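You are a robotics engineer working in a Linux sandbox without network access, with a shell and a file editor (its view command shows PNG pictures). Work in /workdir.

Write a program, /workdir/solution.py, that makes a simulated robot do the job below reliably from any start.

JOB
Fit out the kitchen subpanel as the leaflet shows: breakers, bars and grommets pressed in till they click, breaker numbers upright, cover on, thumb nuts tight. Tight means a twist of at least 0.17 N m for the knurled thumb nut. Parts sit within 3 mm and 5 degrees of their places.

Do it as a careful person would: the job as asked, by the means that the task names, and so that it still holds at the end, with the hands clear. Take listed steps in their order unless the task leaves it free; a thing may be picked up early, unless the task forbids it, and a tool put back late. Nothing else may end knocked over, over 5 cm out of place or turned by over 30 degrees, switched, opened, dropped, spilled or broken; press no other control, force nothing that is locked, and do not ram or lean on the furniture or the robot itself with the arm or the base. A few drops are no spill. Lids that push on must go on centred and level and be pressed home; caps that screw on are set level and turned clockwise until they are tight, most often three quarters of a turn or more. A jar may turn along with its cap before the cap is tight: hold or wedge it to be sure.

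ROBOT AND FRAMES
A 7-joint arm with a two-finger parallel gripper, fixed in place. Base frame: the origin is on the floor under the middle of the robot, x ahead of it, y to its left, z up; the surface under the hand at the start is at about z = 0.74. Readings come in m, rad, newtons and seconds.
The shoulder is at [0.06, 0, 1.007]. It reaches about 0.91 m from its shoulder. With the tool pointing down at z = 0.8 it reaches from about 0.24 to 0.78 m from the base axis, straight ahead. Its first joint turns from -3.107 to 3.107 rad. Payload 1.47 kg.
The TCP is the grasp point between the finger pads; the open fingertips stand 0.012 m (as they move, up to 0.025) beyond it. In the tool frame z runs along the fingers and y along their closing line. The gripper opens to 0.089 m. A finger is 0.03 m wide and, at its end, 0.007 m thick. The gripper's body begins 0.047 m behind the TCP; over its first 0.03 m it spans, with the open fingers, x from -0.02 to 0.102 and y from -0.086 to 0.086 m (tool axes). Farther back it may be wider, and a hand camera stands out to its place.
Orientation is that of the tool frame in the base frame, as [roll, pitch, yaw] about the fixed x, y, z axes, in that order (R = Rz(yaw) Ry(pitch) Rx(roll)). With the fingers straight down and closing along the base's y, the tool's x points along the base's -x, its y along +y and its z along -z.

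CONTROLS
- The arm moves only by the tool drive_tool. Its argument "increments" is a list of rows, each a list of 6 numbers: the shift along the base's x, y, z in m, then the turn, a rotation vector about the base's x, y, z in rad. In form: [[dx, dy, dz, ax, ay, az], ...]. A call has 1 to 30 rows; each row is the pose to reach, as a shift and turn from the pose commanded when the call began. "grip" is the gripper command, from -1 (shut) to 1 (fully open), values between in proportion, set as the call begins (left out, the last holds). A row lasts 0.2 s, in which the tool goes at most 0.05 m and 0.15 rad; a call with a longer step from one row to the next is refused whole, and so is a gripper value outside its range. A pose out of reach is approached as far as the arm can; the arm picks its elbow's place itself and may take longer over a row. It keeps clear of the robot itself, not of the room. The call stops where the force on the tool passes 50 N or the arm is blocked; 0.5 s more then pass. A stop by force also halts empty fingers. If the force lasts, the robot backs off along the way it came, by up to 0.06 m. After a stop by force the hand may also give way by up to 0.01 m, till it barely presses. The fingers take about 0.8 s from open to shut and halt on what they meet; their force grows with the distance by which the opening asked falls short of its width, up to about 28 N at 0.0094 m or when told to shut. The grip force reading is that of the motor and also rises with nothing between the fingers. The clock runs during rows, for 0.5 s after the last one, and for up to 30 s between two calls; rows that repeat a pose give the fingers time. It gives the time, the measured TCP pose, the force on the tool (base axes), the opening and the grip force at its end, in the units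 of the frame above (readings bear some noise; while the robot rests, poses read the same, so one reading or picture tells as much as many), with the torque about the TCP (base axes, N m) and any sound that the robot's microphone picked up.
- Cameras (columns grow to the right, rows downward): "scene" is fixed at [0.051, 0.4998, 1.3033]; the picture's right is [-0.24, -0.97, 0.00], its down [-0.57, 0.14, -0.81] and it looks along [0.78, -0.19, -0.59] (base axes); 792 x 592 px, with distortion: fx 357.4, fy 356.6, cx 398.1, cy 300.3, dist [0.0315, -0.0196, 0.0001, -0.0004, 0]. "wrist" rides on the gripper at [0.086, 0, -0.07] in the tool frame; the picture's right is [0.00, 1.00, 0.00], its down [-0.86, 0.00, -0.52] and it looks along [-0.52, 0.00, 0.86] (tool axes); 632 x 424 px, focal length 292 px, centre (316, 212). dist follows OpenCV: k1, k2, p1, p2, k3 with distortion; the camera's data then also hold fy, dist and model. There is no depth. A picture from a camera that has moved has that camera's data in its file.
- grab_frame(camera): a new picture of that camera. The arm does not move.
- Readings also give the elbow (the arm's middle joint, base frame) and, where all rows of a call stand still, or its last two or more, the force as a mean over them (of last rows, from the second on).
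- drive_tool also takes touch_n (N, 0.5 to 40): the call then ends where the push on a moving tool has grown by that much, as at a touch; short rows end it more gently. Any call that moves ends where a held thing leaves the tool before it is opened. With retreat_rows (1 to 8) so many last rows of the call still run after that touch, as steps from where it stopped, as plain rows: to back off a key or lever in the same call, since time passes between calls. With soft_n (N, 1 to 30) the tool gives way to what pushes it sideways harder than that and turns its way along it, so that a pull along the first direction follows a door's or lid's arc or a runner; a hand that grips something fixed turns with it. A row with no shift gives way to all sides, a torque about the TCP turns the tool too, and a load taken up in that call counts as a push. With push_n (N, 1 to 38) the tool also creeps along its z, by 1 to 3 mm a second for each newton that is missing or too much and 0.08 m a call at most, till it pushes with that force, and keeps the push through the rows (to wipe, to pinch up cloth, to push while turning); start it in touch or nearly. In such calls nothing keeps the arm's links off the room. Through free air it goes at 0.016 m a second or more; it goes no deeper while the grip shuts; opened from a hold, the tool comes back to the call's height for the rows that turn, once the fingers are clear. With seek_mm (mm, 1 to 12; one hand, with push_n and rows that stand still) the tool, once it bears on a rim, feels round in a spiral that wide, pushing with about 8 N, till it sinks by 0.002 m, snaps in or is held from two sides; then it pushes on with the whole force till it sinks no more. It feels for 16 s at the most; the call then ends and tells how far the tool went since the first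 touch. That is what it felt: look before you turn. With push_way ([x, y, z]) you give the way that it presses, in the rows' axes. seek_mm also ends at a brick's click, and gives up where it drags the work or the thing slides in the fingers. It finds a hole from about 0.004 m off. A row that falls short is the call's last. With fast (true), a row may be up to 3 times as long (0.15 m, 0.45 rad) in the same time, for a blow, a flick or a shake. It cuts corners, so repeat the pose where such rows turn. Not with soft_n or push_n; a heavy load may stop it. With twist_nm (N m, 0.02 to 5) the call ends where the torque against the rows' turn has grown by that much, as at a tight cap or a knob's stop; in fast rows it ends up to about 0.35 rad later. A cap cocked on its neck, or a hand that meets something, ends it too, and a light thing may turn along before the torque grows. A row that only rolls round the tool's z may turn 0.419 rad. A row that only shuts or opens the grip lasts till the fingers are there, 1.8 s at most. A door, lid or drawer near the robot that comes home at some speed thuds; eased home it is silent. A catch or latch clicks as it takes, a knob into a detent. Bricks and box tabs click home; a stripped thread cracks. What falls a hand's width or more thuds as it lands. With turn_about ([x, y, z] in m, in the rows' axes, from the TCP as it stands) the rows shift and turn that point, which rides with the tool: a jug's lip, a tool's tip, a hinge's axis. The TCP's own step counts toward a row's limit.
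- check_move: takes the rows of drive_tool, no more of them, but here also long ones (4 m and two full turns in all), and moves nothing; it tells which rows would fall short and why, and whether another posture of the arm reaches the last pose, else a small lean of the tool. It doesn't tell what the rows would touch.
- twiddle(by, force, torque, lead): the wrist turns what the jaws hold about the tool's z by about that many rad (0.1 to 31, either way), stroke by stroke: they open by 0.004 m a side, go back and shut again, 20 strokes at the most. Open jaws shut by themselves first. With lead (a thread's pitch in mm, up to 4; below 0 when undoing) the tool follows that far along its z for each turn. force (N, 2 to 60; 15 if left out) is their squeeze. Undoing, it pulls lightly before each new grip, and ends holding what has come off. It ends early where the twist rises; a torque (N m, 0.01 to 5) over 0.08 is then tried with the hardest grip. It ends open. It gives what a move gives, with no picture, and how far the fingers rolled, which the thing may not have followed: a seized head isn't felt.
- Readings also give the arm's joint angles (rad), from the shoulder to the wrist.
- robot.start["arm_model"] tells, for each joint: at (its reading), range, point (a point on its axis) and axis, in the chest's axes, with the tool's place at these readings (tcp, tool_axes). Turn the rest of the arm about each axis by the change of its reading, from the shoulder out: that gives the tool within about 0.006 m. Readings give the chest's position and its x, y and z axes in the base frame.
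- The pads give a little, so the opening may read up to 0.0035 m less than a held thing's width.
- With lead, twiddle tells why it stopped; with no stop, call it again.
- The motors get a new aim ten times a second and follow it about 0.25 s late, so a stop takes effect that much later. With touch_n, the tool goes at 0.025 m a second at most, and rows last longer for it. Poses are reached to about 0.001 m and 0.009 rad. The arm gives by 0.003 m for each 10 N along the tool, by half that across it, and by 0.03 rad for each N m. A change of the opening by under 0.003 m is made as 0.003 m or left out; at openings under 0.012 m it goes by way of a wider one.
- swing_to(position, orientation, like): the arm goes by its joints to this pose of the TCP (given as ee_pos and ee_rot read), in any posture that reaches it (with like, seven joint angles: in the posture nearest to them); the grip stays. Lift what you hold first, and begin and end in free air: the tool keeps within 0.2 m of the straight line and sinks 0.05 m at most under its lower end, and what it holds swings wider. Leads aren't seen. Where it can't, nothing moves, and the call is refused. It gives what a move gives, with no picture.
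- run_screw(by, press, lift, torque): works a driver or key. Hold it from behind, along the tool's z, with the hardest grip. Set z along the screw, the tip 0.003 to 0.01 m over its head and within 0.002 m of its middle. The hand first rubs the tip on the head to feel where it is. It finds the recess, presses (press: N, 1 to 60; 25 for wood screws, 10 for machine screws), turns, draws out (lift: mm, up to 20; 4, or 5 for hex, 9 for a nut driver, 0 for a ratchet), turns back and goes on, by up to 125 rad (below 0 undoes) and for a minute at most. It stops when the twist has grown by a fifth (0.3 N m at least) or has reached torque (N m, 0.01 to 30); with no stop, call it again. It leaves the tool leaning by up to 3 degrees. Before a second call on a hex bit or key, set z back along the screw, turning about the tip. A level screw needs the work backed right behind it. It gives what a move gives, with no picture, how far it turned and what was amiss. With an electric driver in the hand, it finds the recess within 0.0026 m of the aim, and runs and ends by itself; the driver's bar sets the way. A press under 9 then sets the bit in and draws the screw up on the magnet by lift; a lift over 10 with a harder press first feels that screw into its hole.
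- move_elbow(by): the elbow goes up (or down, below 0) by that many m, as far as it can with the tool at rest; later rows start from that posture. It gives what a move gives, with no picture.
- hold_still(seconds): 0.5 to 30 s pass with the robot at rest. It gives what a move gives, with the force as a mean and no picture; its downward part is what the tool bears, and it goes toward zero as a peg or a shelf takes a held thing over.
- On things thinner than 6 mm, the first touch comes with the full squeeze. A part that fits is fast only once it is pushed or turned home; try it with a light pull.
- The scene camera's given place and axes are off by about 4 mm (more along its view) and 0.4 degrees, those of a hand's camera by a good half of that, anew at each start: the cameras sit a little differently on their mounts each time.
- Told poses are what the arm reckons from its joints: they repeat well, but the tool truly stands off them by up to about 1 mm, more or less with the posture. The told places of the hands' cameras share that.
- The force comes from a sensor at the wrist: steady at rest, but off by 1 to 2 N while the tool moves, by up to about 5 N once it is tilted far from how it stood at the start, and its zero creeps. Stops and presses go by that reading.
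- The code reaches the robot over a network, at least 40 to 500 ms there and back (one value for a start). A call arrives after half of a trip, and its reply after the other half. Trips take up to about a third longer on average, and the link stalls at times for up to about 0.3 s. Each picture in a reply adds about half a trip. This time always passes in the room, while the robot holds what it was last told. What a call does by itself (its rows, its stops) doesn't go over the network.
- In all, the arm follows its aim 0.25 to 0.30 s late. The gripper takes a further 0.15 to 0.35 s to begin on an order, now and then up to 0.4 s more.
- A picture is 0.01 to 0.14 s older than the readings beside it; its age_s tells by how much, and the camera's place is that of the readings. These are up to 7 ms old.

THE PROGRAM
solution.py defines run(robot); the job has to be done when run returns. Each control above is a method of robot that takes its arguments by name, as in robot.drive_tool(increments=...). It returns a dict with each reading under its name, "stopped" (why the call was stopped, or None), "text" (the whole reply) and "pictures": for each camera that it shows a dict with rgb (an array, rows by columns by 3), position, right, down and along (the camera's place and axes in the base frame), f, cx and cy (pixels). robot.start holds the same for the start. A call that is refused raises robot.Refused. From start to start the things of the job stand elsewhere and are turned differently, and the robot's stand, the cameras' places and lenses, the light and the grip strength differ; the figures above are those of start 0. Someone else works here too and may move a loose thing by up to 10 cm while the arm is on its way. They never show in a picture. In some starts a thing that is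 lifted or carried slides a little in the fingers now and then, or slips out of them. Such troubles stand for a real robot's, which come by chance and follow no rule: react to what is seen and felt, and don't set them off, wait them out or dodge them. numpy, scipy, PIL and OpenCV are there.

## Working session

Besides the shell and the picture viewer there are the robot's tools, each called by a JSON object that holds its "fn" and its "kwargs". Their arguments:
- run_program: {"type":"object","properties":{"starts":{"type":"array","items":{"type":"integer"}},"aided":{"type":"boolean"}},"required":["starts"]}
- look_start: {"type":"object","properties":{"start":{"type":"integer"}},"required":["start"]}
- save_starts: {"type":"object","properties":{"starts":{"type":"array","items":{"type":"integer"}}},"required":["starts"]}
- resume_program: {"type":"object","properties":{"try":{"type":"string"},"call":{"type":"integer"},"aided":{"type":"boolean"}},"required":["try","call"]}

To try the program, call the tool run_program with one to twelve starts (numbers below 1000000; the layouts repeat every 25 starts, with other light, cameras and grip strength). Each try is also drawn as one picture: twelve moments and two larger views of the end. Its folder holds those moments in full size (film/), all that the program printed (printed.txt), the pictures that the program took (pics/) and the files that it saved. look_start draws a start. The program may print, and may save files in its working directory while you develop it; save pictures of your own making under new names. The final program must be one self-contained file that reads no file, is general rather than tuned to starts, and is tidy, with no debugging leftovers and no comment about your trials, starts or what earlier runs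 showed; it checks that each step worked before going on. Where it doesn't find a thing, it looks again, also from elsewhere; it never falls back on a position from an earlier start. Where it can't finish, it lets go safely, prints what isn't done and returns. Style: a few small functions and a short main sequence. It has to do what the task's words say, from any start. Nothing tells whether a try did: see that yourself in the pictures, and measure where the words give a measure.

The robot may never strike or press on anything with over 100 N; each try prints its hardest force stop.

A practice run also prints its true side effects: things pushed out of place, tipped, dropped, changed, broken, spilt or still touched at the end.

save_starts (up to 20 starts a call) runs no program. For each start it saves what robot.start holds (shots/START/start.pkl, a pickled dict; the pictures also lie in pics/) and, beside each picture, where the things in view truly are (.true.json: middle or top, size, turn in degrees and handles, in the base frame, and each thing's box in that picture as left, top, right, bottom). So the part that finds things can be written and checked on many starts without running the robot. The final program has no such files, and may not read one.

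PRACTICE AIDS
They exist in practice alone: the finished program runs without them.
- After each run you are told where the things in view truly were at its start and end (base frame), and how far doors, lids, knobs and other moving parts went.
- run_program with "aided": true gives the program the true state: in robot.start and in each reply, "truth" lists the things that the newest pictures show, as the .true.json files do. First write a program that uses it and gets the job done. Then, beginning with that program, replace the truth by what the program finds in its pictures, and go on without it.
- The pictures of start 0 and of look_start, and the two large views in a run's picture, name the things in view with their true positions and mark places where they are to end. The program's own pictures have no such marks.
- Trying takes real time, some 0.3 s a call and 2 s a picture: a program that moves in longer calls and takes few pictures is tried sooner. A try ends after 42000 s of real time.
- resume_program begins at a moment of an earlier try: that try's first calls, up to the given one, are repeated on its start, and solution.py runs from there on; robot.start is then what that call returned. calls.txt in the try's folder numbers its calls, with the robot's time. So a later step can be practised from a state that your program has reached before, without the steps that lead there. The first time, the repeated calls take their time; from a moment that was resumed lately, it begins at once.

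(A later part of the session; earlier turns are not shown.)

```bash
cd /workdir && cat p2_vision.py
```

```text
# ---------------------------------------------------------------- seeing

FAR = 1e3


def reach_of_tips(opening):
    """How far the fingertips stand beyond the TCP."""
    return np.sqrt(0.055 ** 2 - (opening / 2 - 0.009) ** 2) - 0.0299


def hand_shape(opening):
    tip, pad = reach_of_tips(opening) / MM, opening / 2 / MM
    steps = ((7, 0, 20, 15), (12, 20, 36, 15), (24, 36, 48, 17), (42, 48, 78, 17))
    blocks = [(-x, x, s * pad, s * (pad + y), tip - a, tip - b, DARK) for s in (-1, 1) for y, a, b, x in steps]
    blocks += [(-24, 24, -55, 55, -47, -100, PALE), (-38, 38, -50, 50, -100, -150, PALE),
               (-53, -30, -38, 38, -78, -120, DARK), (75, 103, -22, 22, -62, -85, DARK),
               (85, 114, -22, 22, -78, -100, DARK), (-45, 45, -45, 45, -150, -290, PALE)]
    return Shape(blocks, sharp=0)


def cast(shape, frame, eye, rays):
    """Multiples of the rays at which they meet the shape, and a code for the face met."""
    eye, rays = apply(inverse(frame), eye[None]), (rays @ frame[:3, :3] + 1e-12).T.copy()
    a, b = (shape.blocks - eye).transpose(1, 2, 0)[..., None] / rays[:, None]
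    enter = np.minimum(a, b)
    depth = enter.max(0)
    depth[(depth > np.maximum(a, b).min(0)) | (depth < 0)] = FAR
    block, each = depth.argmin(0), np.arange(depth.shape[1])
    return depth[block, each], 3 * shape.colours[block] + enter[:, block, each].argmax(0)


def ramp(values, low, high):
    return np.clip((values - low) / (high - low), 0, 1)


def tones(rgb):
    """Lightness, redness and blueness of each pixel, and of the well lit wood among them."""
    log = np.log(cv2.GaussianBlur(rgb, (0, 0), 0.7) + 12)
    light, red, blue = channels = np.array([log[..., 1], log[..., 0] - log[..., 1], log[..., 2] - log[..., 1]])
    wood = (red > 0.03) & (red < 0.33) & (blue < -0.15) & (blue > -0.6) & (light > 4.2)
    if wood.sum() < 500:
        wood = light >= np.median(light)
    return channels, np.median(channels[:, wood & (light >= np.median(light[wood]))], axis=1)


def colour_maps(rgb, tint):
    """For each colour class, how well each pixel fits it (-1 to 1), with the wood's tint as a reference."""
    channels, wood = tones(rgb)
    light, red, blue = channels - np.r_[wood[0], wood[1:] if tint is None else tint][:, None, None]
    maps = np.zeros(rgb.shape[:2] + (8,), np.float32)
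    maps[..., RED] = ramp(red - 0.3 * np.maximum(-blue, 0), 0.3, 0.5) * ramp(blue, -0.2, 0)
    maps[..., BLUE] = ramp(blue - red, 0.65, 1)
    maps[..., YELLOW] = ramp(-blue, 0.08, 0.26) * ramp(red, 0.28, 0.18)
    maps[..., GREEN] = ramp(-red, 0.2, 0.38) * ramp(blue, 0.25, 0.1)
    plain = 1 - maps.max(2)
    maps[..., GREY] = plain * np.maximum(ramp(blue - red, 0.12, 0.28), ramp(-light, 1.15, 1.45))
    maps[..., DARK] = maps[..., GREY] * ramp(-light, 0.15, 0.5)
    maps[..., PALE] = maps[..., GREY] * ramp(-light, 0.85, 0.45)
    maps[..., WOOD] = plain - maps[..., GREY]
    return 2 * maps - 1


class View:
    """A picture, with the blocks of the hand left out of it."""

    def __init__(self, picture, mount, hand=None, tint=None):
        self.rgb = picture["rgb"].astype(np.float32)
        axes = np.column_stack([picture[k] for k in ("right", "down", "along")])
        self.told = pose(picture["position"], Rotation.from_matrix(axes).as_matrix())
        self.focal, self.centre = picture["f"], np.array([picture["cx"], picture["cy"]]) - 0.5
        self.mount(mount)
        self.free = np.ones(self.rgb.shape[:2], np.float32)
        if hand:
            for corners in hand[0].corners[:8]:
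                outline = cv2.convexHull(self.project(apply(hand[1], corners)).astype(np.int32))
                cv2.fillConvexPoly(self.free, outline, 0)
            self.free = cv2.erode(self.free, np.ones((7, 7)))
        self.maps, self.compared = colour_maps(self.rgb, tint) * self.free[..., None], False

    def compare(self, earlier, height):
        """Counts as background, like the wood, all that an earlier view from the same place showed too."""
        rows, columns = self.free.shape
        points = self.onto(self.eye + self.rays(grid(range(rows), range(columns))[:, ::-1]), height)
        pixels = earlier.project(points).reshape(rows, columns, 2)
        now, then = (np.log(cv2.GaussianBlur(rgb, (0, 0), 0.8) + 25) for rgb in (self.rgb, sample(earlier.rgb, pixels)))
        then += np.median(now - then, (0, 1))
        change = np.maximum(now - cv2.dilate(then, np.ones((3, 3))), cv2.erode(then, np.ones((3, 3))) - now).max(2)
        new = 2 * ramp(cv2.dilate(cv2.medianBlur(change, 3), np.ones((3, 3))), 0.08, 0.24) - 1
        background = np.maximum(self.maps[..., WOOD], -new)
        self.maps = np.minimum(self.maps, 0.5 + 0.5 * new[..., None])
        self.maps[..., WOOD] = background
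        self.maps *= (self.free * sample(earlier.free, pixels))[..., None]
        self.compared = True

    def mount(self, correction):
        self.camera = self.told @ correction
        self.eye = self.camera[:3, 3]

    def project(self, points):
        local = (points - self.eye) @ self.camera[:3, :3]
        pixels = local[..., :2] / np.maximum(local[..., 2:], 0.005) * self.focal + self.centre
        return np.clip(pixels, -3000, 3000)

    def rays(self, pixels):
        return np.c_[(pixels - self.centre) / self.focal, np.ones(len(pixels))] @ self.camera[:3, :3].T

    def onto(self, points, height):
        """Where the lines of sight through the points meet a level plane."""
        rays = points - self.eye
        return self.eye + rays * (height - self.eye[2]) / np.minimum(rays[..., 2:], -0.01)

    def depths(self, points, others):
        """Multiples of the lines of sight to the points at which those first meet one of the others."""
        rays, result = points - self.eye, np.full(len(points), FAR)
        for shape, frame in others:
            aside = norm(np.cross(rays, apply(frame, shape.middle[None]) - self.eye)) / norm(rays)
            near = np.flatnonzero(aside < shape.size / 2)
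            result[near] = np.minimum(result[near], cast(shape, frame, self.eye, rays[near])[0])
        return result

    def shown(self, points, others):
        """Which of the points are in the picture and not hidden."""
        free = map_coordinates(self.free, self.project(points).T[::-1], order=0) > 0
        return free & (self.depths(points, others) > 0.99)

    def colours(self, points, others):
        """The colour maps at a grid of points; zero where those are hidden, or the wood behind them is."""
        pixels = self.project(points)
        maps = np.dstack([sample(self.maps[..., :4], pixels), sample(self.maps[..., 4:], pixels)])
        depths = self.depths(points.reshape(-1, 3), others).reshape(points.shape[:2])
        maps[..., WOOD] *= (depths == FAR) | self.compared
        return maps * (depths > 0.99)[..., None]


def sample(image, pixels):
    return cv2.remap(image, np.float32(pixels), None, cv2.INTER_LINEAR)


def stencil(view, shape, frame, centre, cells, step):
    """Weights of the colours that the thing, with bare wood round it, would show from above.
    A shiny face is grey if it looks up, and else mirrors whatever is near."""
    axis = (np.arange(cells) - cells // 2) * step
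    depth, faces = cast(shape, frame, view.eye, centre + grid(axis, axis, [0]) - view.eye)
    lit = (faces // 3 == SHINY) & (np.abs(frame[2, faces % 3]) > 0.7)
    labels = np.where(depth < FAR, np.where(lit, GREY, faces // 3), 255).reshape(cells, cells)
    near = cv2.dilate(np.uint8(labels < 255), np.ones((5, 5))) > 0
    weights = np.float32(labels[..., None] == np.arange(8))
    weights[..., WOOD] += near & (labels == 255)
    weights /= np.sqrt(weights.sum((0, 1)) + 30)
    return weights / weights.sum()


def match(view, shape, frames, radius, others):
    """Slides each pose over the picture by up to radius: (score, pose), the best first."""
    step = max(shape.size / 45, 1.3 * MM)
    corners = np.array([apply(frame, shape.corners) for frame in frames]).reshape(-1, 3)
    centre = (corners.min(0) + corners.max(0)) / 2
    span = min(np.abs(view.onto(corners, centre[2]) - centre).max(), 1.5 * shape.size)
    cells, slack = 2 * int(span / step) + 7, int(radius / step)
    axis = np.arange(-(cells // 2) - slack, cells // 2 + slack + 1) * step
    maps = view.colours(centre + grid(axis, axis, [0]).reshape(len(axis), -1, 3), others)
    colours = sorted({WOOD, shape.key, *shape.colours} - {ANY, SHINY})
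    maps, found = np.ascontiguousarray(maps[..., colours]), []
    for frame in frames:
        weights = np.ascontiguousarray(stencil(view, shape, frame, centre, cells, step)[..., colours])
        _, score, _, (j, i) = cv2.minMaxLoc(cv2.matchTemplate(maps, weights, cv2.TM_CCORR))
        found.append((score, moved(frame, np.array([i - slack, j - slack, 0]) * step)))
    return sorted(found, key=lambda item: -item[0])


def visible_edges(view, shape, frame, others):
    """Points on the edges that should show, their pixels and the edges' normals in the picture."""
    points = apply(frame, shape.edges)
    pixels = view.project(points)
    along = view.project(apply(frame, shape.edges + 0.01 * shape.tangents)) - pixels
    normals = along[:, ::-1] * [-1, 1] / (norm(along)[:, None] + 1e-9)
    depth = (points - view.eye) @ view.camera[:3, 2]
    (a, face_a), (b, face_b) = (cast(shape, frame, view.eye, view.rays(pixels + s * normals)) for s in (-0.3, 0.3))
    differ = (face_a != face_b) | (np.abs(a - b) > 4 * MM)
    differ[shape.straight:] = True
    keep = differ & (np.minimum(a, b) > depth - 1.2 * MM) & view.shown(points, others)
    keep &= (np.abs(pixels - view.centre) < view.centre - 4).all(1)
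    return points[keep], pixels[keep], normals[keep]


def contrast(view, pixels, normals, radius):
    """Steps across each edge, in pixels, and the picture's gradient and relative contrast there."""
    steps = np.arange(-radius - 0.5, radius + 0.6, 0.25)
    line = pixels[:, None] + steps[:, None] * normals[:, None]
    along = normals[:, None, ::-1] * [-1, 1]
    values = sum(cv2.remap(view.rgb, np.float32(line + s * along), None, cv2.INTER_CUBIC,
                           borderMode=cv2.BORDER_REPLICATE) for s in (-1.2, 0, 1.2)) / 3
    slope = norm(values[:, 4:] - values[:, :-4])
    strength = slope / (values[:, 2:-2].mean(2) + 40)
    return steps[2:-2], slope, strength ** 2 / (strength ** 2 + 0.09 ** 2)


def edge_rates(view, points, normals, pivot):
    """Pixels by which each edge moves along its normal with a shift, and a turn about the pivot."""
    local = (points - view.eye) @ view.camera[:3, :3]
    rates = np.c_[normals, -(normals * local[:, :2]).sum(1) / local[:, 2]] * view.focal / local[:, 2:]
    rates = rates @ view.camera[:3, :3].T
    return np.c_[rates, np.cross(points - pivot, rates)]


def edge_errors(view, pixels, normals, radius):
    """Distance to the nearest clear edge in the picture, and a weight for it."""
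    steps, slope, strength = contrast(view, pixels, normals, radius + 0.5)
    peaks = (slope[:, 1:-1] > slope[:, :-2]) & (slope[:, 1:-1] >= slope[:, 2:])
    merit = peaks * strength[:, 1:-1] / (1 + (2 * steps[1:-1] / radius) ** 2)
    each, k = np.arange(len(pixels)), merit.argmax(1) + 1
    before, at, after = slope[each, k - 1], slope[each, k], slope[each, k + 1]
    errors = steps[k] + np.clip(0.125 * (after - before) / np.maximum(2 * at - before - after, 1e-6), -0.2, 0.2)
    return errors, merit.max(1)


def coarse_fit(strength, rates):
    """The change of pose that brings the most edges onto strong contrast, by ever narrower random search."""
    random, gone, width = np.random.default_rng(0), np.zeros(rates.shape[1]), strength.shape[1]
    for spread in (1.2, 0.6, 0.3, 0.12):
        blur = cv2.GaussianBlur(np.float32(strength), (0, 1), max(0.047 * width * spread, 0.15))
        trials = gone + spread * random.normal(size=(700, len(gone)))
        trials[0] = gone
        index = np.clip(np.rint(4 * trials @ rates.T + width // 2), 0, width - 1).astype(int)
        gone = trials[np.argmax(blur[np.arange(len(rates)), index].mean(1) - 0.004 * (trials ** 2).sum(1))]
    return gone


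def fit(views, shape, frame, freedom, others=()):
    """Lays the shape's edges on the pictures'. The columns of freedom are the shifts and turns
    (about its middle) by which the pose may be off. Gives the share of edges met, and the pose."""
    centred = pose(shape.middle)
    start, result = frame @ centred, frame
    for stage in range(5):
        seen = [(view, *visible_edges(view, shape, result, others)) for view in views]
        seen = [(view, points, marks) for view, points, *marks in seen if len(points) >= 12]
        if not seen:
            return 0, frame
        pivot = (result @ centred)[:3, 3]
        rates = np.vstack([edge_rates(view, points, marks[1], pivot) for view, points, marks in seen]) @ freedom
        if stage == 0:
            radius = int(np.clip(2.5 * np.percentile(norm(rates), 80), 2, 40))
            gone = coarse_fit(np.vstack([contrast(view, *marks, radius)[2] for view, _, marks in seen]), rates)
        else:
            errors, weights = np.hstack([edge_errors(view, *marks, 2.5 if stage < 3 else 1.5) for view, _, marks in seen])
            weighted = rates.T * weights
            gone = gone + np.linalg.solve(weighted @ rates + np.eye(len(gone)), weighted @ errors - gone)
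        change = freedom @ gone
        result = moved(start, change[:3], change[3:]) @ inverse(centred)
    return (weights.sum() + 6) / (len(weights) + 20), result


def best_of(found):
    return max(found, key=lambda item: item[0], default=(0, None))


def sliding(shift=3 * MM, turn=0.1):
    """Freedom of a thing that rests on a level surface."""
    return np.diag([shift, shift, 0.3 * MM, 0.001, 0.001, turn])


def floating(shift, turn):
    """Freedom of a thing that may be off in any way."""
    return np.diag([shift] * 3 + [turn] * 3)


def calibrate(views, panel):
    """The panel's pose and the camera's seat on its mount that fit all the views together."""
    marks = []
    for view in views:
        _, own = fit([view], PANEL, panel, np.diag([3 * MM, 3 * MM, 2 * MM, 0.003, 0.003, 0.012]))
        points, pixels, normals = visible_edges(view, PANEL, own, ())
        if len(points) < 100:
            continue
        errors, weights = edge_errors(view, pixels, normals, 1.5)
        marks.append((view, apply(inverse(own), points), pixels + errors[:, None] * normals,
                      normals * weights[:, None]))
    spread = np.array([10 * MM, 10 * MM, 2 * MM, 0.001, 0.001, 0.05] + [2 * MM] * 3 + [0.004] * 3)

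    def residuals(scaled):
        shift, turn, *seat = (scaled * spread).reshape(4, 3)
        misses = [scaled]
        for view, points, pixels, normals in marks:
            view.mount(pose(*seat))
            misses.append(((view.project(apply(moved(panel, shift, turn), points)) - pixels) * normals).sum(1))
        return np.concatenate(misses)

    shift, turn, *seat = (least_squares(residuals, np.zeros(12), loss="soft_l1", f_scale=0.4).x * spread).reshape(4, 3)
    return moved(panel, shift, turn), pose(*seat)


def blobs(view, shape, panel, others):
    """(strength, place) of the patches round the panel that have about the shape's size, and its colour
    or, in a compared view, are new. Those seen from straight above count most."""
    step = 4 * MM
    points = apply(panel, grid(np.arange(-150, 125) * step, np.arange(-62, 112) * step, [10 * MM])).reshape(275, -1, 3)
    patch = -view.colours(points, ())[..., WOOD] if view.compared else view.colours(points, others)[..., shape.key]
    patch, width = np.maximum(patch, 0), min(shape.size / 6, 0.03) / step
    blob = cv2.GaussianBlur(patch, (0, 0), width) - cv2.GaussianBlur(patch, (0, 0), 2.5 * width)
    peaks = (blob == cv2.dilate(blob, np.ones((9, 9)))) & (blob > 0.04)
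    rays = points[peaks] - view.eye
    places = view.eye + rays * np.minimum(view.depths(points[peaks], others), 1)[:, None]
    return zip(-blob[peaks] * rays[:, 2] / norm(rays), places)


def distinct(found, count):
    """The poses of the first so many (score, pose) pairs that are turned clearly unlike each other."""
    frames = []
    for score, frame in found:
        if len(frames) < count and score > max(0.1, found[0][0] - 0.15):
            frames += [frame] * all(np.trace(frame[:3, :3].T @ other[:3, :3]) < 2.76 for other in frames)
    return frames


def confirm(views, shape, frame, others, freedom=sliding()):
    """Refines a pose, and scores it by both edges and colours."""
    edges, frame = fit(views, shape, frame, freedom, others)
    edges += 0.14 * (shape is NUT and frame[2, 2] < -0.7)  # the rim of the hub is too faint to count in full
    return (edges + np.mean([match(view, shape, [frame], 0, others)[0][0] for view in views])) / 2, frame


def recognise(view, shape, place, radius, others):
    """The best (score, pose) for the shape at rest on the level of the place, within radius of it."""
    yaws = np.radians(np.arange(0, 360, 12))
    best = (0, None)
    for rests, doubt in ((shape.rests, 0), (shape.odd, 0.1)):
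        frames = [shape.resting(up, place, yaw) for up in rests
                  for yaw in (yaws[:len(yaws) // len(shape.twins)] if up[2] else yaws)]
        for frame in distinct(match(view, shape, frames, radius, others), 12) if frames and best[0] < 0.6 else ():
            score, frame = confirm([view], shape, frame, others)
            overlap = -clearance(shape, frame[None], others).min()
            best = best_of([best, (score - doubt - 20 * max(overlap - 4 * MM, 0), frame)])
    return best


def settled(view, shape, frame, solids):
    """The pose moved along the line of sight till the shape bears on one of the solids."""
    sight = apply(frame, shape.middle[None])[0] - view.eye
    line = np.array([moved(frame, sight / norm(sight) * depth) for depth in np.arange(-40, 40) * 2 * MM])
    sunk = np.maximum(-clearance(shape, line, solids).min(0), 0)
    return line[max(np.argmax(sunk > 3 * MM) - 2, 0)]


def guesses_astray(view, shape, place, others, solids):
    """Poses in which the shape may lie anyhow near the place."""
    frames = [shape.resting(up, place, yaw) for up in shape.directions() for yaw in np.radians(np.arange(0, 360, 15))]
    found = match(view, shape, frames, 0.35 * shape.size, others)
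    return [settled(view, shape, frame, solids) for frame in distinct(found, 50)]


def guesses_aslant(view, shape, solids):
    """Poses in which a large flat shape may lie in the middle of the view, face up and a little aslant."""
    found = []
    for height in (0.02, 0.05, 0.08):
        place = view.onto(view.eye + view.camera[:3, 2], TABLE + height)
        found += match(view, shape, [shape.resting(Z, place, yaw) for yaw in np.radians(np.arange(0, 360, 6))], 0.15, ())
    flat = best_of(found)[1]
    frames = [moved(flat, turn=slope * pose(turn=Z * bearing)[:3, 0]) @ pose(turn=Z * yaw)
              for slope, bearing, yaw in grid([0.1, 0.2, 0.3, 0.4], np.arange(12) * np.pi / 6, [-0.1, 0, 0.1])]
    found = [match(view, shape, [settled(view, shape, frame, solids)], 0.03, ())[0] for frame in [flat] + frames]
    return [frame for _, frame in sorted(found, key=lambda item: -item[0])[:20]]


def recognise_astray(views, shape, guesses, others, solids):
    """The best (score, pose) that grows from the guesses and neither floats over the solids nor sinks into them."""
    found = [(0, frame) for frame in guesses]
    for count, freedom in ((52, floating(3 * MM, 0.12)), (12, floating(2 * MM, 0.08)), (4, floating(MM, 0.03))):
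        found = [confirm(views, shape, frame, others, freedom) for _, frame in found[:count]]
        gaps = [abs(clearance(shape, frame[None], solids).min()) for _, frame in found]
        found = [(score - 15 * max(gap - 1.5 * MM, 0), frame) for (score, frame), gap in zip(found, gaps)]
        found.sort(key=lambda item: -item[0])
    return best_of(found)


def glimpse_panel(view):
    """(score, rough pose) of the panel, known from afar by its six copper strips."""
    def detail(image):
        return np.float32(image) - cv2.GaussianBlur(np.float32(image), (0, 0), 4)

    step = 3 * MM
    points = grid(np.arange(-100, 300) * step, np.arange(-266, 266) * step, [TABLE + 22 * MM]).reshape(400, -1, 3)
    red, _, blue = cv2.split(sample(view.rgb, view.project(points)))
    warmth = np.clip(detail((red - blue) / (red + blue + 20)), -0.12, 0.12)
    found = []
    for yaw in np.radians(np.arange(-90, 90, 3)):
        x, y, _ = apply(pose(turn=-Z * yaw), grid(*[np.arange(-35, 36) * 3] * 2, [0])).T.reshape(3, 71, 71)
        strips = detail((abs(x % 28 - 14) < 6) & (abs(x) < 84) & (abs(y) < 25))
        _, score, _, (j, i) = cv2.minMaxLoc(cv2.matchTemplate(warmth, strips, cv2.TM_CCORR))
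        frame = pose(points[i + 35, j + 35], Z * yaw)
        if frame[:2, 1] @ frame[:2, 3] < 0:
            frame = moved(frame, turn=Z * np.pi)
        found.append((score / (strips ** 2).sum(), frame @ pose(np.array([0, -25, -22]) * MM)))
    return best_of(found)
```

```bash
cd /workdir && cat p3_arm.py
```

```text
# ---------------------------------------------------------------- moving

MAST = np.array([-0.115, 0.157])  # the upright on the robot's own stand, which the arm keeps away from


def clearance(shape, frames, others):
    """The gap, up to 30 mm, between each of the others and the shape at each of the frames."""
    gaps = np.full((len(others), len(frames)), 30 * MM)
    for row, (other, frame) in zip(gaps, others):
        local = inverse(frame) @ frames
        apart = apply(local, shape.centres)[:, :, None] - other.centres
        outside = norm(np.maximum(np.abs(apart) - other.halves, 0))
        n, a, b = np.nonzero(outside < norm(shape.halves)[:, None] + 30 * MM)
        own = np.swapaxes(local[n, :3, :3], 1, 2)
        crossed = np.cross(own[:, :, None], np.eye(3) + 1e-6).reshape(-1, 9, 3)
        axes = np.hstack([own, own * 0 + np.eye(3), crossed / norm(crossed)[..., None]])
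        gap = (np.abs(axes @ apart[n, a, b, :, None]) - np.abs(axes) @ other.halves[b, :, None]
               - np.abs(axes @ local[n, :3, :3]) @ shape.halves[a, :, None])
        np.minimum.at(row, n, gap.max((1, 2)))
    return gaps


class Arm:
    """The robot's kinematics and controls. `tool`, `joints`, `opening` and `holding` are its newest
    readings, `aim` is the pose commanded and `sounds` what it has heard."""

    def __init__(self, robot):
        self.robot, self.sounds, model = robot, "", robot.start["arm_model"]
        self.note(robot.start)
        self.zero, self.home, self.aim = np.array(model["at"]), self.tool, self.tool
        self.random = np.random.default_rng(0)
        self.limits = np.array(model["range"]) + [0.2, -0.2]
        self.limits[0] = -1.8, 1.8
        self.points = np.add(model["point"], robot.start["chest position"])
        self.axes = model["axis"] / norm(model["axis"])[:, None]
        self.twists = np.zeros((7, 4, 4))
        self.twists[:, :3, :3] = np.cross(np.eye(3), self.axes[:, None])
        self.twists[:, :3, 3] = np.cross(self.points, self.axes)

    def note(self, reply):
        self.tool = pose(reply["ee_pos"], Rotation.from_euler("xyz", reply["ee_rot"]).as_matrix())
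        self.joints, self.opening = np.array(reply["joint angles"]), reply["width"]
        self.holding = self.opening > 5 * MM and reply["finger_force"] > 8
        self.sounds += "".join(line for line in reply["text"].splitlines() if line.startswith("heard"))
        return reply

    def call(self, control, **arguments):
        try:
            return self.note(getattr(self.robot, control)(**arguments))
        except self.robot.Refused as refusal:
            raise Refusal(f"{control} was refused: {refusal}") from None

    def chain(self, joints):
        """Tool poses, and the joints' places and axes, for rows of joint angles."""
        turns = (joints - self.zero)[..., None, None]
        links = np.eye(4) + np.sin(turns) * self.twists + (1 - np.cos(turns)) * (self.twists @ self.twists)
        for j in range(1, 7):
            links[:, j] = links[:, j - 1] @ links[:, j]
        axes = (links[..., :3, :3] @ self.axes[..., None])[..., 0]
        return links[:, 6] @ self.home, apply(links, self.points[:, None])[:, :, 0], axes

    def solve(self, goals, joints=None):
        """Joint angles, with the elbow up, for tool poses, and which of the poses they reach."""
        if joints is None:
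            azimuth = np.arctan2(*(goals[:, :3, 3] - self.points[0]).T[1::-1])
            roll = (azimuth - np.arctan2(-goals[:, 0, 1], goals[:, 1, 1])) % (2 * np.pi) - np.pi
            joints = np.c_[azimuth, np.tile([0.1, 0, 1.4, 0, 1.3], (len(goals), 1)), roll]
        for step in range(40):
            tools, points, axes = self.chain(joints)
            turns = Rotation.from_matrix(goals[:, :3, :3] @ np.swapaxes(tools[:, :3, :3], 1, 2)).as_rotvec()
            errors = np.c_[goals[:, :3, 3] - tools[:, :3, 3], 0.3 * turns]
            rates = np.dstack([np.cross(axes, tools[:, None, :3, 3] - points), 0.3 * axes])
            pull = -0.3 * joints * (np.arange(7) == 2) * (step < 30)
            wanted = np.linalg.solve(np.swapaxes(rates, 1, 2) @ rates + 4e-4 * np.eye(6),
                                     (errors - (pull[:, None] @ rates)[:, 0])[..., None])
            change = pull + (rates @ wanted)[..., 0]
            change /= np.maximum(np.abs(change).max(1, keepdims=True) / 0.3, 1)
            joints = np.clip(joints + change, *self.limits.T)
        unbent = (joints[:, 3] < 0.35) | (joints[:, 5] < 0.2)
        return joints, (norm(errors) < 0.3 * MM) & ~unbent & (self.mast_gap(joints) > 0)

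    def mast_gap(self, joints):
        points = self.chain(joints)[1]
        line = np.concatenate([np.linspace(points[:, j], points[:, j + 1], 8) for j in (1, 2, 3)])
        return norm(line[..., :2] - MAST).min(0) - 0.12

    def gaps(self, joints, carried, others):
        """Clearance of the forearm and of the (shape, pose in the tool's frame) pairs it carries."""
        tools, points, _ = self.chain(joints)
        links = np.tile(np.eye(4), (4, len(joints), 1, 1))
        links[..., :3, 3] = np.linspace(points[:, 5], points[:, 3], 4)
        forearm = clearance(LINK, links.reshape(-1, 4, 4), others).reshape(len(others), 4, -1).min(1)
        return np.min([forearm] + [clearance(shape, tools @ seat, others) for shape, seat in carried], 0)

    def route(self, goal, carried, others, least=0.0):
        """Joint angles by way of which the arm reaches the goal and keeps clear, with at least so wide a detour."""
        def gaps(joints):
            return np.vstack([self.gaps(joints, carried, others), self.mast_gap(joints) + 20 * MM])

        ends = np.array([self.joints, goal])
        needed = np.minimum(20 * MM, gaps(ends).min(1, keepdims=True) - 3 * MM)
        for spread in [spread for spread in (0, 0.05, 0.1, 0.15, 0.2, 0.3, 0.4, 0.5, 0.6) if spread >= least]:
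            count = 25 if spread else 1
            detours = self.random.normal(size=(count, 1, 7)) * [0.4, 0.7, 0, 1, 0.5, 1, 0.5] - 0.7 * np.eye(7)[1]
            shares = np.sort(self.random.uniform(0, 1, (count, 2, 1)), 1) * bool(spread)
            vias = np.clip(self.joints + shares * (goal - self.joints) + spread * detours, *self.limits.T)
            paths = np.hstack([np.tile(ends[0], (count, 1, 1)), vias, np.tile(ends[1], (count, 1, 1))])
            along = np.linspace(paths[:, :-1], paths[:, 1:], 16 if spread else 40, axis=2)
            clear = (gaps(along.reshape(-1, 7)) >= needed).all(0).reshape(count, -1).all(1)
            if clear.any():
                lengths = np.abs(np.diff(paths, axis=1)).max(2).sum(1)
                return paths[np.argmin(lengths + 99 * ~clear), 1 if spread else 3:]
        raise Trouble("there is no clear way for the arm")

    def swing(self, joints):
        """Goes straight through joint space, in pieces that are short enough to be followed.
        Gives the reason if it is stopped."""
        pieces = int(np.abs(joints - self.joints)[:6].max() / 1.3) + 1
        vias = np.linspace(self.joints, joints, pieces + 1)[1:]
        for via, tool in zip(vias, self.chain(vias)[0]):
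            euler = Rotation.from_matrix(tool[:3, :3]).as_euler("xyz")
            reply = self.call("swing_to", position=tool[:3, 3].tolist(), orientation=euler.tolist(), like=via.tolist())
            self.aim = self.tool if reply["stopped"] else tool
            if reply["stopped"]:
                return reply["stopped"]

    def follow(self, path, **options):
        """Drives through the poses, one in each row, and keeps track of the aim."""
        rows = np.array([offset(self.aim, goal) for goal in [self.aim, *path]])
        reply = self.call("drive_tool", increments=rows[1:].tolist(), **options)
        if "measured" in (reply["stopped"] or ""):
            self.aim = self.tool
        elif reply["stopped"] or norm(offset(self.tool, path[-1])[:3]) > 15 * MM:
            line = np.linspace(rows[:-1], rows[1:], 100).reshape(-1, 6)
            reached = line[norm((line - offset(self.aim, self.tool)) * np.repeat([1, 0.02], 3)).argmin()]
            self.aim = moved(self.aim, reached[:3], reached[3:])
        else:
            self.aim = path[-1]
        return reply

    def lower(self, goal, force, slowly=0.0, pace=2 * MM, up=Z, **options):
        """Lines up over the goal and goes down to it, the last stretch at so much a row, or to a touch.
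        Gives the height that is left."""
        height = max((self.aim[2, 3] - goal[2, 3]) / up[2], MM)
        over, near = moved(goal, height * up), moved(goal, min(slowly, height) * up)
        path = steps(self.aim, over) + steps(over, near) + steps(near, goal, max(pace, min(slowly, height) / 22))
        self.follow(path, touch_n=force, **options)
        return (self.tool[2, 3] - goal[2, 3]) / up[2]

    def rise(self, height, **options):
        """Goes straight up, and gives the reason if it is stopped."""
        return self.follow(steps(self.aim, moved(self.aim, height * Z), 0.025), **options)["stopped"]

    def jaws(self, opening):
        self.follow([self.aim], grip=grip_value(opening))


def steps(start, goal, pace=0.04):
    """Poses on the straight way from start to goal, at most `pace` apart."""
    change = offset(start, goal)
    count = int(max(norm(change[:3]) / pace, norm(change[3:]) / 0.12)) + 1
    return [moved(start, row[:3], row[3:]) for row in np.linspace(0, change, count + 1)[1:]]


def grip_value(opening):
    return float(np.clip(2 * opening / WIDEST - 1, -1, 1))
```

```bash
cd /workdir && cat p4_bench.py
```

```text
# ---------------------------------------------------------------- knowing where things are

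CAMERA = pose((0.086, 0, -0.07), Rotation.from_euler("zy", (np.pi / 2, -0.545)).as_matrix())
SURVEY = ((-0.28, -0.05), (-0.33, 0.2), (0.28, -0.05), (0.33, 0.2))
FAINT, SEEN, SURE = 0.4, 0.5, 0.66


def pointing_down(heading, tilt):
    """Tool axes with the camera facing the heading; a tilt of 0.545 makes it look straight down."""
    return pose(turn=Z * heading) @ pose(turn=Y * (np.pi + tilt))


class Bench:
    """The arm, what is known of the things round it, and the part in its hand."""

    def __init__(self, robot):
        self.robot, self.arm, self.parts = robot, Arm(robot), parts_in_order()
        self.panel = self.leaflet = self.tint = self.held = self.grip = self.record = None
        self.mount, self.shunned = np.eye(4), []

    def things(self, but=None, lost=False):
        """(shape, pose) of all that has been seen, and if asked of what has been lost since."""
        known = [(PANEL, self.panel), (LEAFLET, self.leaflet)]
        known += [(part.shape, part.frame) for part in self.parts
                  if part not in (but, self.held) and (lost or not part.lost)]
        return [(shape, frame) for shape, frame in known if frame is not None]

    def obstacles(self, but=None):
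        zones = [NEIGHBOURS] + [BEHIND_PANEL] * (self.leaflet is None)
        return self.things(but, lost=True) + [(zone, self.panel) for zone in zones]

    def loose_parts(self):
        return [part for part in self.parts if not part.fitted]

    def carried(self):
        """(shape, pose in the tool's frame) of the hand and of what it holds."""
        load = [(self.held.shape, inverse(self.grip))] if self.held else []
        return [(hand_shape(self.arm.opening), np.eye(4))] + load

    def check_hold(self):
        if self.held and not self.arm.holding:
            self.held.lost, self.held = True, None
            raise Trouble("it slipped out of the fingers")

    def travel(self, joints):
        for least in (0, 0.1, 0.2):
            with contextlib.suppress(Refusal):
                for via in self.arm.route(joints, self.carried(), self.obstacles() + [(LOW_LAYER, self.panel)], least):
                    stopped = self.arm.swing(via)
                    self.check_hold()
                    if stopped:
                        raise Trouble(f"the arm was stopped: {stopped}")
                return
        raise Trouble("the arm does not get there")

    def on_table(self, x, y, z=0.0):
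        return apply(self.panel, np.array([[x, y, z]]))[0]

    def under(self, point):
        return np.r_[point[:2], self.panel[2, 3]]

    def snap(self):
        picture = self.robot.grab_frame(camera="wrist")["pictures"]["wrist"]
        return View(picture, self.mount, (hand_shape(self.arm.opening), self.arm.tool), self.tint)

    def look(self, point, distance, tilt=0.545, heading=None):
        """A picture of the point, from as near to the wanted side as the arm gets."""
        front = np.arctan2(self.panel[1, 0], self.panel[0, 0])
        options = grid(np.arange(16) * np.pi / 8, [-0.25, 0, 0.25, 0.545, 0.8, 1.05], distance * np.array([1, 1.25]))
        tools = np.array([pointing_down(front + yaw, lean) for yaw, lean, _ in options])
        cameras = tools @ CAMERA
        tools[:, :3, 3] = point - options[:, 2:] * cameras[:, :3, 2] - cameras[:, :3, 3]
        joints, good = self.arm.solve(tools)
        good &= self.arm.gaps(joints, self.carried(), self.obstacles() + [(LOW_LAYER, self.panel)]).min(0) > 18 * MM
        cost = np.abs(joints - self.arm.joints).max(1) + 5 * np.abs(options[:, 1] - tilt) + 4 * options[:, 2] / distance
        if heading is not None:
            cost += 10 * np.abs(np.sin((options[:, 0] - heading) / 2))
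        for goal in joints[good][np.argsort(cost[good])][:16:4]:
            with contextlib.suppress(Trouble):
                self.travel(goal)
                break
        return self.snap()

    def find_panel(self):
        """Finds the panel from afar, makes sure of it from above and gives that view."""
        views = [View(picture, self.mount) for picture in self.robot.start["pictures"].values()]
        guesses = [glimpse_panel(view) for view in views]
        for azimuth in (0, 0.8, -0.8, 0):
            guesses.sort(key=lambda item: item[0])
            self.panel = guesses.pop()[1]
            view = self.look(self.on_table(0, 0.02), 0.37, heading=-np.pi / 2)
            frames = [moved(self.panel, turn=Z * yaw) for yaw in np.radians(np.arange(-9, 10, 3))]
            score, panel = best_of(confirm([view], PANEL, frame, (), sliding(5 * MM, 0.03))
                                   for _, frame in match(view, PANEL, frames, 0.06, ())[:3])
            if score > SEEN:
                self.panel, self.tint = panel, tones(view.rgb)[1][1:]
                return view
            other = self.look(np.array([0.5 * np.cos(azimuth), 0.5 * np.sin(azimuth), TABLE]), 0.45)
            guesses += [glimpse_panel(view), glimpse_panel(other)]
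        raise Trouble("the panel was not found")

    def find_leaflet(self, view):
        frames = [self.panel @ pose(0.19 * Y, Z * yaw) @ pose(turn=-0.35 * X) for yaw in np.radians(np.arange(-16, 17, 2))]
        score, frame = best_of(confirm([view], LEAFLET, frame, self.things(), sliding(6 * MM, 0.02))
                               for _, frame in match(view, LEAFLET, frames, 0.1, self.things())[:3])
        self.leaflet = frame if score > 0.3 else None

    def get_bearings(self):
        """Finds the panel, the leaflet and the parts, and how the camera sits on the hand."""
        self.arm.jaws(0)
        views = [self.find_panel()]
        self.find_leaflet(views[0])
        views += [self.look(self.on_table(0, 0, 0.03), 0.22, 0, heading) for heading in (np.pi, 0)]
        views += [self.look(self.on_table(*place), 0.37) for place in SURVEY]
        self.panel, self.mount = calibrate(views, self.panel)
        for view in views:
            view.mount(self.mount)
        self.take_stock(views)
        self.record_panel()

    def record_panel(self):
        """Keeps a view of the panel as it is now, by which to tell later what has fallen onto it."""
        self.arm.jaws(0)
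        view = self.look(self.on_table(0.03, -0.07), 0.35, heading=-np.pi / 2)
        self.record = self.arm.joints, view

    def compare_panel(self):
        self.travel(self.record[0])
        view = self.snap()
        view.compare(self.record[1], self.panel[2, 3] + 30 * MM)
        return view

    def take_stock(self, views):
        """Follows the loose parts that the views show, and searches them for those that are lost."""
        for part in [part for part in self.loose_parts() if not part.lost and not part.astray]:
            others, corners = self.things(part), apply(part.frame, part.shape.corners[0]) + 2 * MM * Z
            score, frame = best_of(confirm([view], part.shape, part.frame, others)
                                   for view in views if view.shown(corners, others).all())
            if frame is not None:
                part.frame, part.lost = frame, score < SEEN
        scores = {}
        for part in sorted(self.loose_parts(), key=lambda part: (part.shape.key in (GREY, PALE), -part.shape.size)):
            if part.lost:
                scores[part] = self.search(part, views)
        return scores

    def seeds(self, part, views):
        """(place, view) of the patches that may be the part, among what no other thing accounts for."""
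        found = [(strength, place, view) for view in views
                 for strength, place in blobs(view, part.shape, self.panel, self.things(part))]
        return [seed[1:] for seed in sorted(found, key=lambda seed: -seed[0])]

    def level(self, part, point):
        """The place under the point on which the part normally lies."""
        return self.under(point) + 12 * MM * Z * (part.shape is COVER)

    def search(self, part, views):
        """Looks in the views for the part, lying flat on the bench. Gives its score."""
        score, frame, tried = 0, None, []
        for place, view in self.seeds(part, views):
            if score < SURE and len(tried) < 10 and sum(norm(place - other) < 0.025 for other in tried) < 3:
                tried.append(place)
                found = recognise(view, part.shape, self.level(part, place), 0.4 * part.shape.size, self.things(part))
                score, frame = best_of([(score, frame), found])
        if score > SEEN:
            part.frame, part.lost, part.astray = frame, False, False
        return score

    def search_astray(self, part, view):
        """Looks in the view for the part, lying anyhow on or against other things, and makes sure from two sides."""
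        shape, others = part.shape, self.things(part)
        solids = others + [(BENCH_TOP, self.panel)]
        batches = [guesses_aslant(view, shape, solids)] if shape is COVER else [
            guesses_astray(view, shape, place, others, solids) for place, _ in self.seeds(part, [view])[:2]]
        found = [(*recognise_astray([view], shape, guesses, others, solids), guesses) for guesses in batches]
        score, frame, guesses = best_of(found + [(0, None, [])])
        if score > FAINT:
            middle, heading = apply(frame, shape.middle[None])[0], self.arm.random.uniform(0, np.pi)
            views = [view] + [self.look(middle, 0.14 + 0.6 * shape.size, 0.25, heading + turn) for turn in (0, -np.pi)]
            score, frame = recognise_astray(views, shape, [frame] + [part.frame] * (not part.lost) + guesses, others, solids)
        if score > (FAINT if view.compared else SEEN):
            heights = apply(frame, shape.corners[0])[:, 2] - self.level(part, frame[:3, 3])[2]
            part.frame, part.lost, part.astray = frame, False, np.sort(heights)[3] > 4 * MM

    def find(self, part):
        """Looks near by, then at the panel, then all over the bench, from ever other sides, till the part is found."""
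        near = [self.under(self.arm.tool[:3, 3])] + ([part.middle] if part.frame is not None else [])
        self.arm.jaws(0)
        for place in near[:1] + [None] + near[1:] + [self.on_table(*place) for place in ((0, 0), *SURVEY)]:
            if place is None:
                view, score = self.compare_panel(), 0
            else:
                view = self.look(place, 0.33, heading=self.arm.random.uniform(-np.pi, np.pi))
                score = self.take_stock([view]).get(part, 1)
            if score < SURE:
                self.search_astray(part, view)
            if not part.lost:
                return
        raise Trouble("it was not found")
```

```bash
cd /workdir && cat p5_plan.py
```

```text
# ---------------------------------------------------------------- choosing grips and places

HOVER, SLACK = 0.08, 13 * MM
LEANS = np.radians([0, 15, -15, 30, -30, 42, -42, 55, -55])
TURNING_LEANS = np.radians([27, 35, 45, 55, 63])
# How far the fingertips may be beside the middle of a block, and beyond it.
HOLDS = np.array([(0, 10), (7, 10), (-7, 10), (0, 2), (12, 2), (-12, 2), (24, 2), (-24, 2)]) * MM


@dataclass
class Move:
    """A grip (the tool's pose in the part's frame), and the joint angles over it and over the goal.
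    The hand comes down along the part's axis `up`."""
    part: Part
    up: np.ndarray
    grip: np.ndarray
    width: float
    cost: float
    start: np.ndarray
    goal: np.ndarray = None
    end: np.ndarray = None
    final: bool = False


def upward(frame):
    """The frame's axes that point more or less up, the steepest first."""
    return [np.eye(3)[k] * np.sign(frame[2, k]) for k in np.argsort(-np.abs(frame[2, :3])) if abs(frame[2, k]) > 0.5]


def grip_poses(tips, closing, back, width):
    """The tool's poses, with its camera on either side, when `back` points from the tips to the wrist."""
    return [pose(tips + back * reach_of_tips(width), np.column_stack([np.cross(back, y), y, -back]))
            for y in (closing, -closing)]


def headroom(shape, grips, width, up):
    """How far the hand's body stays over the surface that the shape rests on."""
    return (apply(grips, hand_shape(width).corners[8:].reshape(-1, 3)) @ up).min(1) - (shape.bounds @ up).min()


def grips_on(block, closing, up, target, width, overhang):
    """Grips on a block, with their costs, that lean towards the target or else to either side.
    The fingers may stand out by the overhang on the side that is to be turned down."""
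    turning = up @ target == 0
    across = target if turning else np.cross(closing, up)
    for lean, (aside, beyond) in itertools.product(*((TURNING_LEANS, HOLDS[:1]) if turning else (LEANS, HOLDS))):
        back = np.cos(lean) * up + np.sin(lean) * across
        tips = block.mean(0) - beyond * back + aside * across
        for floor, room in ((up, 2.5 * MM), (target, 2.5 * MM - overhang)):
            lowest = tips @ floor - 15 * MM * abs(np.cross(closing, back) @ floor)
            tips = tips + floor * max(0, (block @ floor).min() + room - lowest)
        if turning or abs((tips - block.mean(0)) @ across) < np.ptp(block, axis=0) @ np.abs(across) / 2 - MM:
            for grip in grip_poses(tips, closing, back, width):
                yield grip, 0.0 if turning else abs(lean) + 40 * (abs(aside) + 10 * MM - beyond)


def grips_for(part, up, target):
    """(width, grips, costs) for taking the part from one axis up to another, or the same one. If it is
    only to be shifted, it may be taken askew. A nut is only held if the pads cover the middle of its wheel."""
    round_ = part.shape is NUT
    skews = np.radians([0, 15, -15, 30, -30] + [45] * round_ if up @ target else [0])
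    for (rank, block), axis, skew in itertools.product(enumerate(part.handles), np.eye(3), skews):
        closing, sides = Rotation.from_rotvec(up * skew).apply(axis), block[1] - block[0]
        width = sides @ (axis if round_ else np.abs(closing))
        if axis @ up or axis @ target or width > 0.078 or (not round_ and width < (1 + abs(skew) / 3) * sides @ axis):
            continue
        grips, costs = map(np.array, zip(*grips_on(block, closing, up, target, width, 6 * MM * round_)))
        room = np.minimum(*(headroom(part.shape, grips, width, side) for side in (up, target)))
        if round_:
            fits = apply(inverse(grips), NUT.centres[:1])[:, 0, 2] < reach_of_tips(width) - MM
        else:
            fits = clearance(hand_shape(width + MM), grips, [(part.shape, np.eye(4))])[0] > 0.4 * MM
            costs += 60 * part.shape.size * abs(skew)
        if (keep := fits & (room > 8 * MM)).any():
            yield width, grips[keep], costs[keep] + 0.3 * rank + 0.02 / room[keep]


def next_up(up):
    """The axis to turn upward next, on the way to standing upright."""
    return Y if up[2] < 0 else Z


def onward_grips(part, up):
    """The grips that fit an upright part, or turn any other one."""
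    if up[2] > 0:
        grips = np.array(grip_poses(part.tips, Y, Z, part.width))
        return [(part.width, part.shape.twins @ grips[0] if part.shape is NUT else grips, 0)]
    return list(grips_for(part, up, next_up(up)))


def rate(bench, tools, width, others, margin, way=Z):
    """For tool poses: their cost (infinite if out of reach or not clear) and the joint angles over them.
    With no width, the fingers stay shut."""
    wider, widest = (min(width + SLACK, WIDEST), WIDEST) if width else (0, 0)
    raised, gaps = pose(HOVER * way) @ tools, np.full(len(tools), 30 * MM)
    for opening, height in ((wider, 0), (width, 0), (wider, 0.02), (wider, 0.045), (widest, HOVER)):
        if (free := gaps > margin).any():
            gaps[free] = np.minimum(gaps[free], clearance(hand_shape(opening), pose(height * way) @ tools[free], others).min(0))
    costs, joints = np.full(len(tools), np.inf), np.zeros((len(tools), 7))
    free = np.flatnonzero(gaps > margin)
    if len(free):
        low, reached = bench.arm.solve(tools[free])
        joints[free], also = bench.arm.solve(raised[free], low)
        good = reached & also & (np.abs(joints[free] - low).max(1) < 0.6)
        good &= bench.arm.gaps(low, [], others + [(LOW_LAYER, bench.panel)]).min(0) > 10 * MM
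        strain = np.maximum(0.35 - np.minimum(low - bench.arm.limits[:, 0], bench.arm.limits[:, 1] - low), 0).sum(1)
        strain += 3 * np.maximum(0.7 - low[:, 3], 0) + 0.4 * np.abs(low[:, 4])
        strain += sum(1.5 * (np.abs(joints[free] - shunned).max(1) < 0.2) for shunned in bench.shunned)
        costs[free] = np.where(good, strain + 0.012 / (gaps[free] + MM), np.inf)
    return costs, joints


def ease(bench, frames, grips, others, margin):
    """For poses of a part, the cost of the best of the grips on it."""
    costs = np.full(len(frames), np.inf)
    for width, poses, extra in grips if len(frames) else ():
        rates = rate(bench, (frames[:, None] @ poses).reshape(-1, 4, 4), width, others, margin)[0]
        costs = np.minimum(costs, (rates.reshape(len(frames), -1) + extra).min(1))
    return costs


def pickings(bench, part, up, grips, margin):
    """The best few ways to take the part by one of the grips."""
    moves, others = [], bench.obstacles(part) + [(BENCH_TOP, moved(bench.panel, (0.5 * MM - margin) * Z))] * int(part.astray)
    for width, poses, extra in grips:
        costs, joints = rate(bench, part.frame @ poses, width, others, margin, part.frame[:3, :3] @ up)
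        costs += extra + 0.15 * np.abs(joints - bench.arm.joints).max(1)
        moves += [Move(part, up, grip, width, cost, start)
                  for grip, cost, start in zip(poses, costs, joints) if cost < np.inf]
    return sorted(moves, key=lambda move: move.cost)[:4]


def free_spots(bench, others):
    """A few places on the bench that are roomy and within easy reach."""
    xs = np.r_[np.arange(-0.5, -0.43, 0.02), np.arange(-0.3, 0.43, 0.02)]
    places = apply(bench.panel, grid(xs, np.arange(-0.09, 0.25, 0.02), [0]))
    room = np.full(len(places), 0.1)
    for shape, frame in others:
        apart = np.abs(apply(inverse(frame), places + 10 * MM * Z)[:, None] - shape.centres) - shape.halves
        room = np.minimum(room, norm(np.maximum(apart, 0)).min(1))
    distance = norm((places - bench.arm.points[0])[:, :2])
    merit, spots = room - 0.45 * np.maximum(np.abs(distance - 0.5) - 0.1, 0), []
    for _ in range(8):
        spots.append(places[merit.argmax()])
        merit[norm(places - spots[-1]) < 0.06] = -1
    return spots


def find_spot(bench, move, up):
    """Gives the move a goal on the bench, with that axis up, from which the part can be taken on."""
    part, others = move.part, bench.obstacles(move.part)
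    goals = np.array([part.shape.resting(up, place, yaw) for place in free_spots(bench, others)
                      for yaw in np.arange(12) * np.pi / 6])
    for margin in (8 * MM, 4 * MM):
        costs, joints = rate(bench, goals @ move.grip, move.width, others, margin)
        costs[clearance(part.shape, goals, others).min(0) < 2 * margin] = np.inf
        costs += 0.15 * np.abs(joints - move.start).max(1) + norm(goals[:, :3, 3] - part.middle)
        best = np.argsort(costs)[:min(24, np.isfinite(costs).sum())]
        onward = ease(bench, goals[best], onward_grips(part, up), others, margin)
        if np.isfinite(onward).any():
            k = best[np.argmin(costs[best] + onward)]
            move.goal, move.end = goals[k], joints[k]
            return move


def find_seat(bench, move):
    """Gives the move its goal in the panel."""
    goals = bench.panel @ move.part.seat @ move.part.shape.twins
    tools = goals @ move.grip
    joints, good = bench.arm.solve(pose(HOVER * Z) @ tools)
    costs = np.abs(joints[:, 6]) + 0.1 * np.abs(joints - move.start).max(1) + 99 * ~good
    if good.any():
        move.goal, move.end, move.final = goals[costs.argmin()], joints[costs.argmin()], True
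        return move


def plan_shift(bench, part, margin=2 * MM):
    """A move that puts the part, about as it lies, on a better spot."""
    for up in upward(part.frame):
        for move in pickings(bench, part, up, grips_for(part, up, up), margin):
            if find_spot(bench, move, up):
                return move


def plan_onward(bench, part, margin):
    """A move that turns the part upright, or that takes an upright one into the panel."""
    up = upward(part.frame)[0]
    for move in pickings(bench, part, up, onward_grips(part, up), margin):
        if find_seat(bench, move) if up[2] > 0 else find_spot(bench, move, next_up(up)):
            return move


def plan(bench, part):
    """The part's next move, with as much room round the fingers as can be had."""
    for margin in (6 * MM, 3 * MM, 1 * MM):
        onward = not (part.astray and len(part.handles)) and plan_onward(bench, part, margin)
        if move := onward or plan_shift(bench, part, margin / 2):
            return move


def plan_room(bench, part):
    """A move that takes a loose neighbour away from the part."""
    others = [other for other in bench.loose_parts() if other is not part and not other.lost]
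    for other in sorted(others, key=lambda other: norm(other.middle - part.middle)):
        if norm(other.middle - part.middle) < 0.12 and (move := plan_shift(bench, other)):
            return move
    raise Trouble("there is no way to take it")


def pushing_poses(part, way):
    """Tool poses in which the shut fingertips stand low behind the part, their costs and their gaps to it."""
    corners = apply(part.frame, part.shape.corners).reshape(-1, 3)
    options = grid(np.arange(4) * np.pi / 2, np.radians([0, 20, 35, 50]), np.arange(8) * np.pi / 4,
                   np.array([10, 22, 34]) * MM, [3 * MM, min(15 * MM, np.ptp(corners[:, 2]) - 3 * MM)])
    rolls, leans, sides, gaps, heights = options.T
    tools = np.array([pose(turn=lean * pose(turn=Z * side)[:3, 0]) @ pointing_down(np.arctan2(way[1], way[0]) + roll, 0)
                      for roll, lean, side in options[:, :3]])
    tips = part.middle + (((corners - part.middle) @ way).min() - gaps[:, None]) * way
    tools[:, :3, 3] = tips - reach_of_tips(0) * tools[:, :3, 2]
    tools[:, 2, 3] += corners[:, 2].min() + heights - apply(tools, hand_shape(0).corners.reshape(-1, 3))[..., 2].min(1)
    return tools, leans + np.abs(np.cos(rolls)) / 2 + 80 * heights, gaps - 10 * MM


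def plan_push(bench, part):
    """(joint angles, tool pose, stroke) to push a part that cannot be taken to where it can, or None."""
    others, up = bench.obstacles(part), upward(part.frame)[0]
    strokes = np.array([length * (bench.panel @ pose(turn=Z * angle))[:3, 0] for length, angle in grid([0.03, 0.06, 0.11, 0.18], np.arange(12) * np.pi / 6)])
    slid = np.array([[moved(part.frame, share * stroke + MM * Z) for stroke in strokes] for share in np.linspace(0.15, 1, 7)])
    clear = (clearance(part.shape, slid.reshape(-1, 4, 4), others).min(0).reshape(7, -1) > 0).all(0)
    clear &= apply(inverse(bench.panel), part.middle + strokes)[:, 1] > -0.13
    grips = [(width, poses[::5], costs[::5]) for width, poses, costs in grips_for(part, up, up)]
    costs = ease(bench, slid[-1, clear], grips, others, 3 * MM) + 30 * norm(strokes[clear])
    for stroke in strokes[clear][np.argsort(costs)][:np.isfinite(costs).sum()]:
        way = stroke / norm(stroke)
        tools, costs, idle = pushing_poses(part, way)
        strokes, ends = stroke + idle[:, None] * way, tools.copy()
        ends[:, :3, 3] += strokes
        start, joints = rate(bench, tools, 0, bench.obstacles(), 2 * MM)
        costs += start + rate(bench, ends, 0, others, 2 * MM)[0]
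        if np.isfinite(costs).any():
            return joints[costs.argmin()], tools[costs.argmin()], strokes[costs.argmin()]
```

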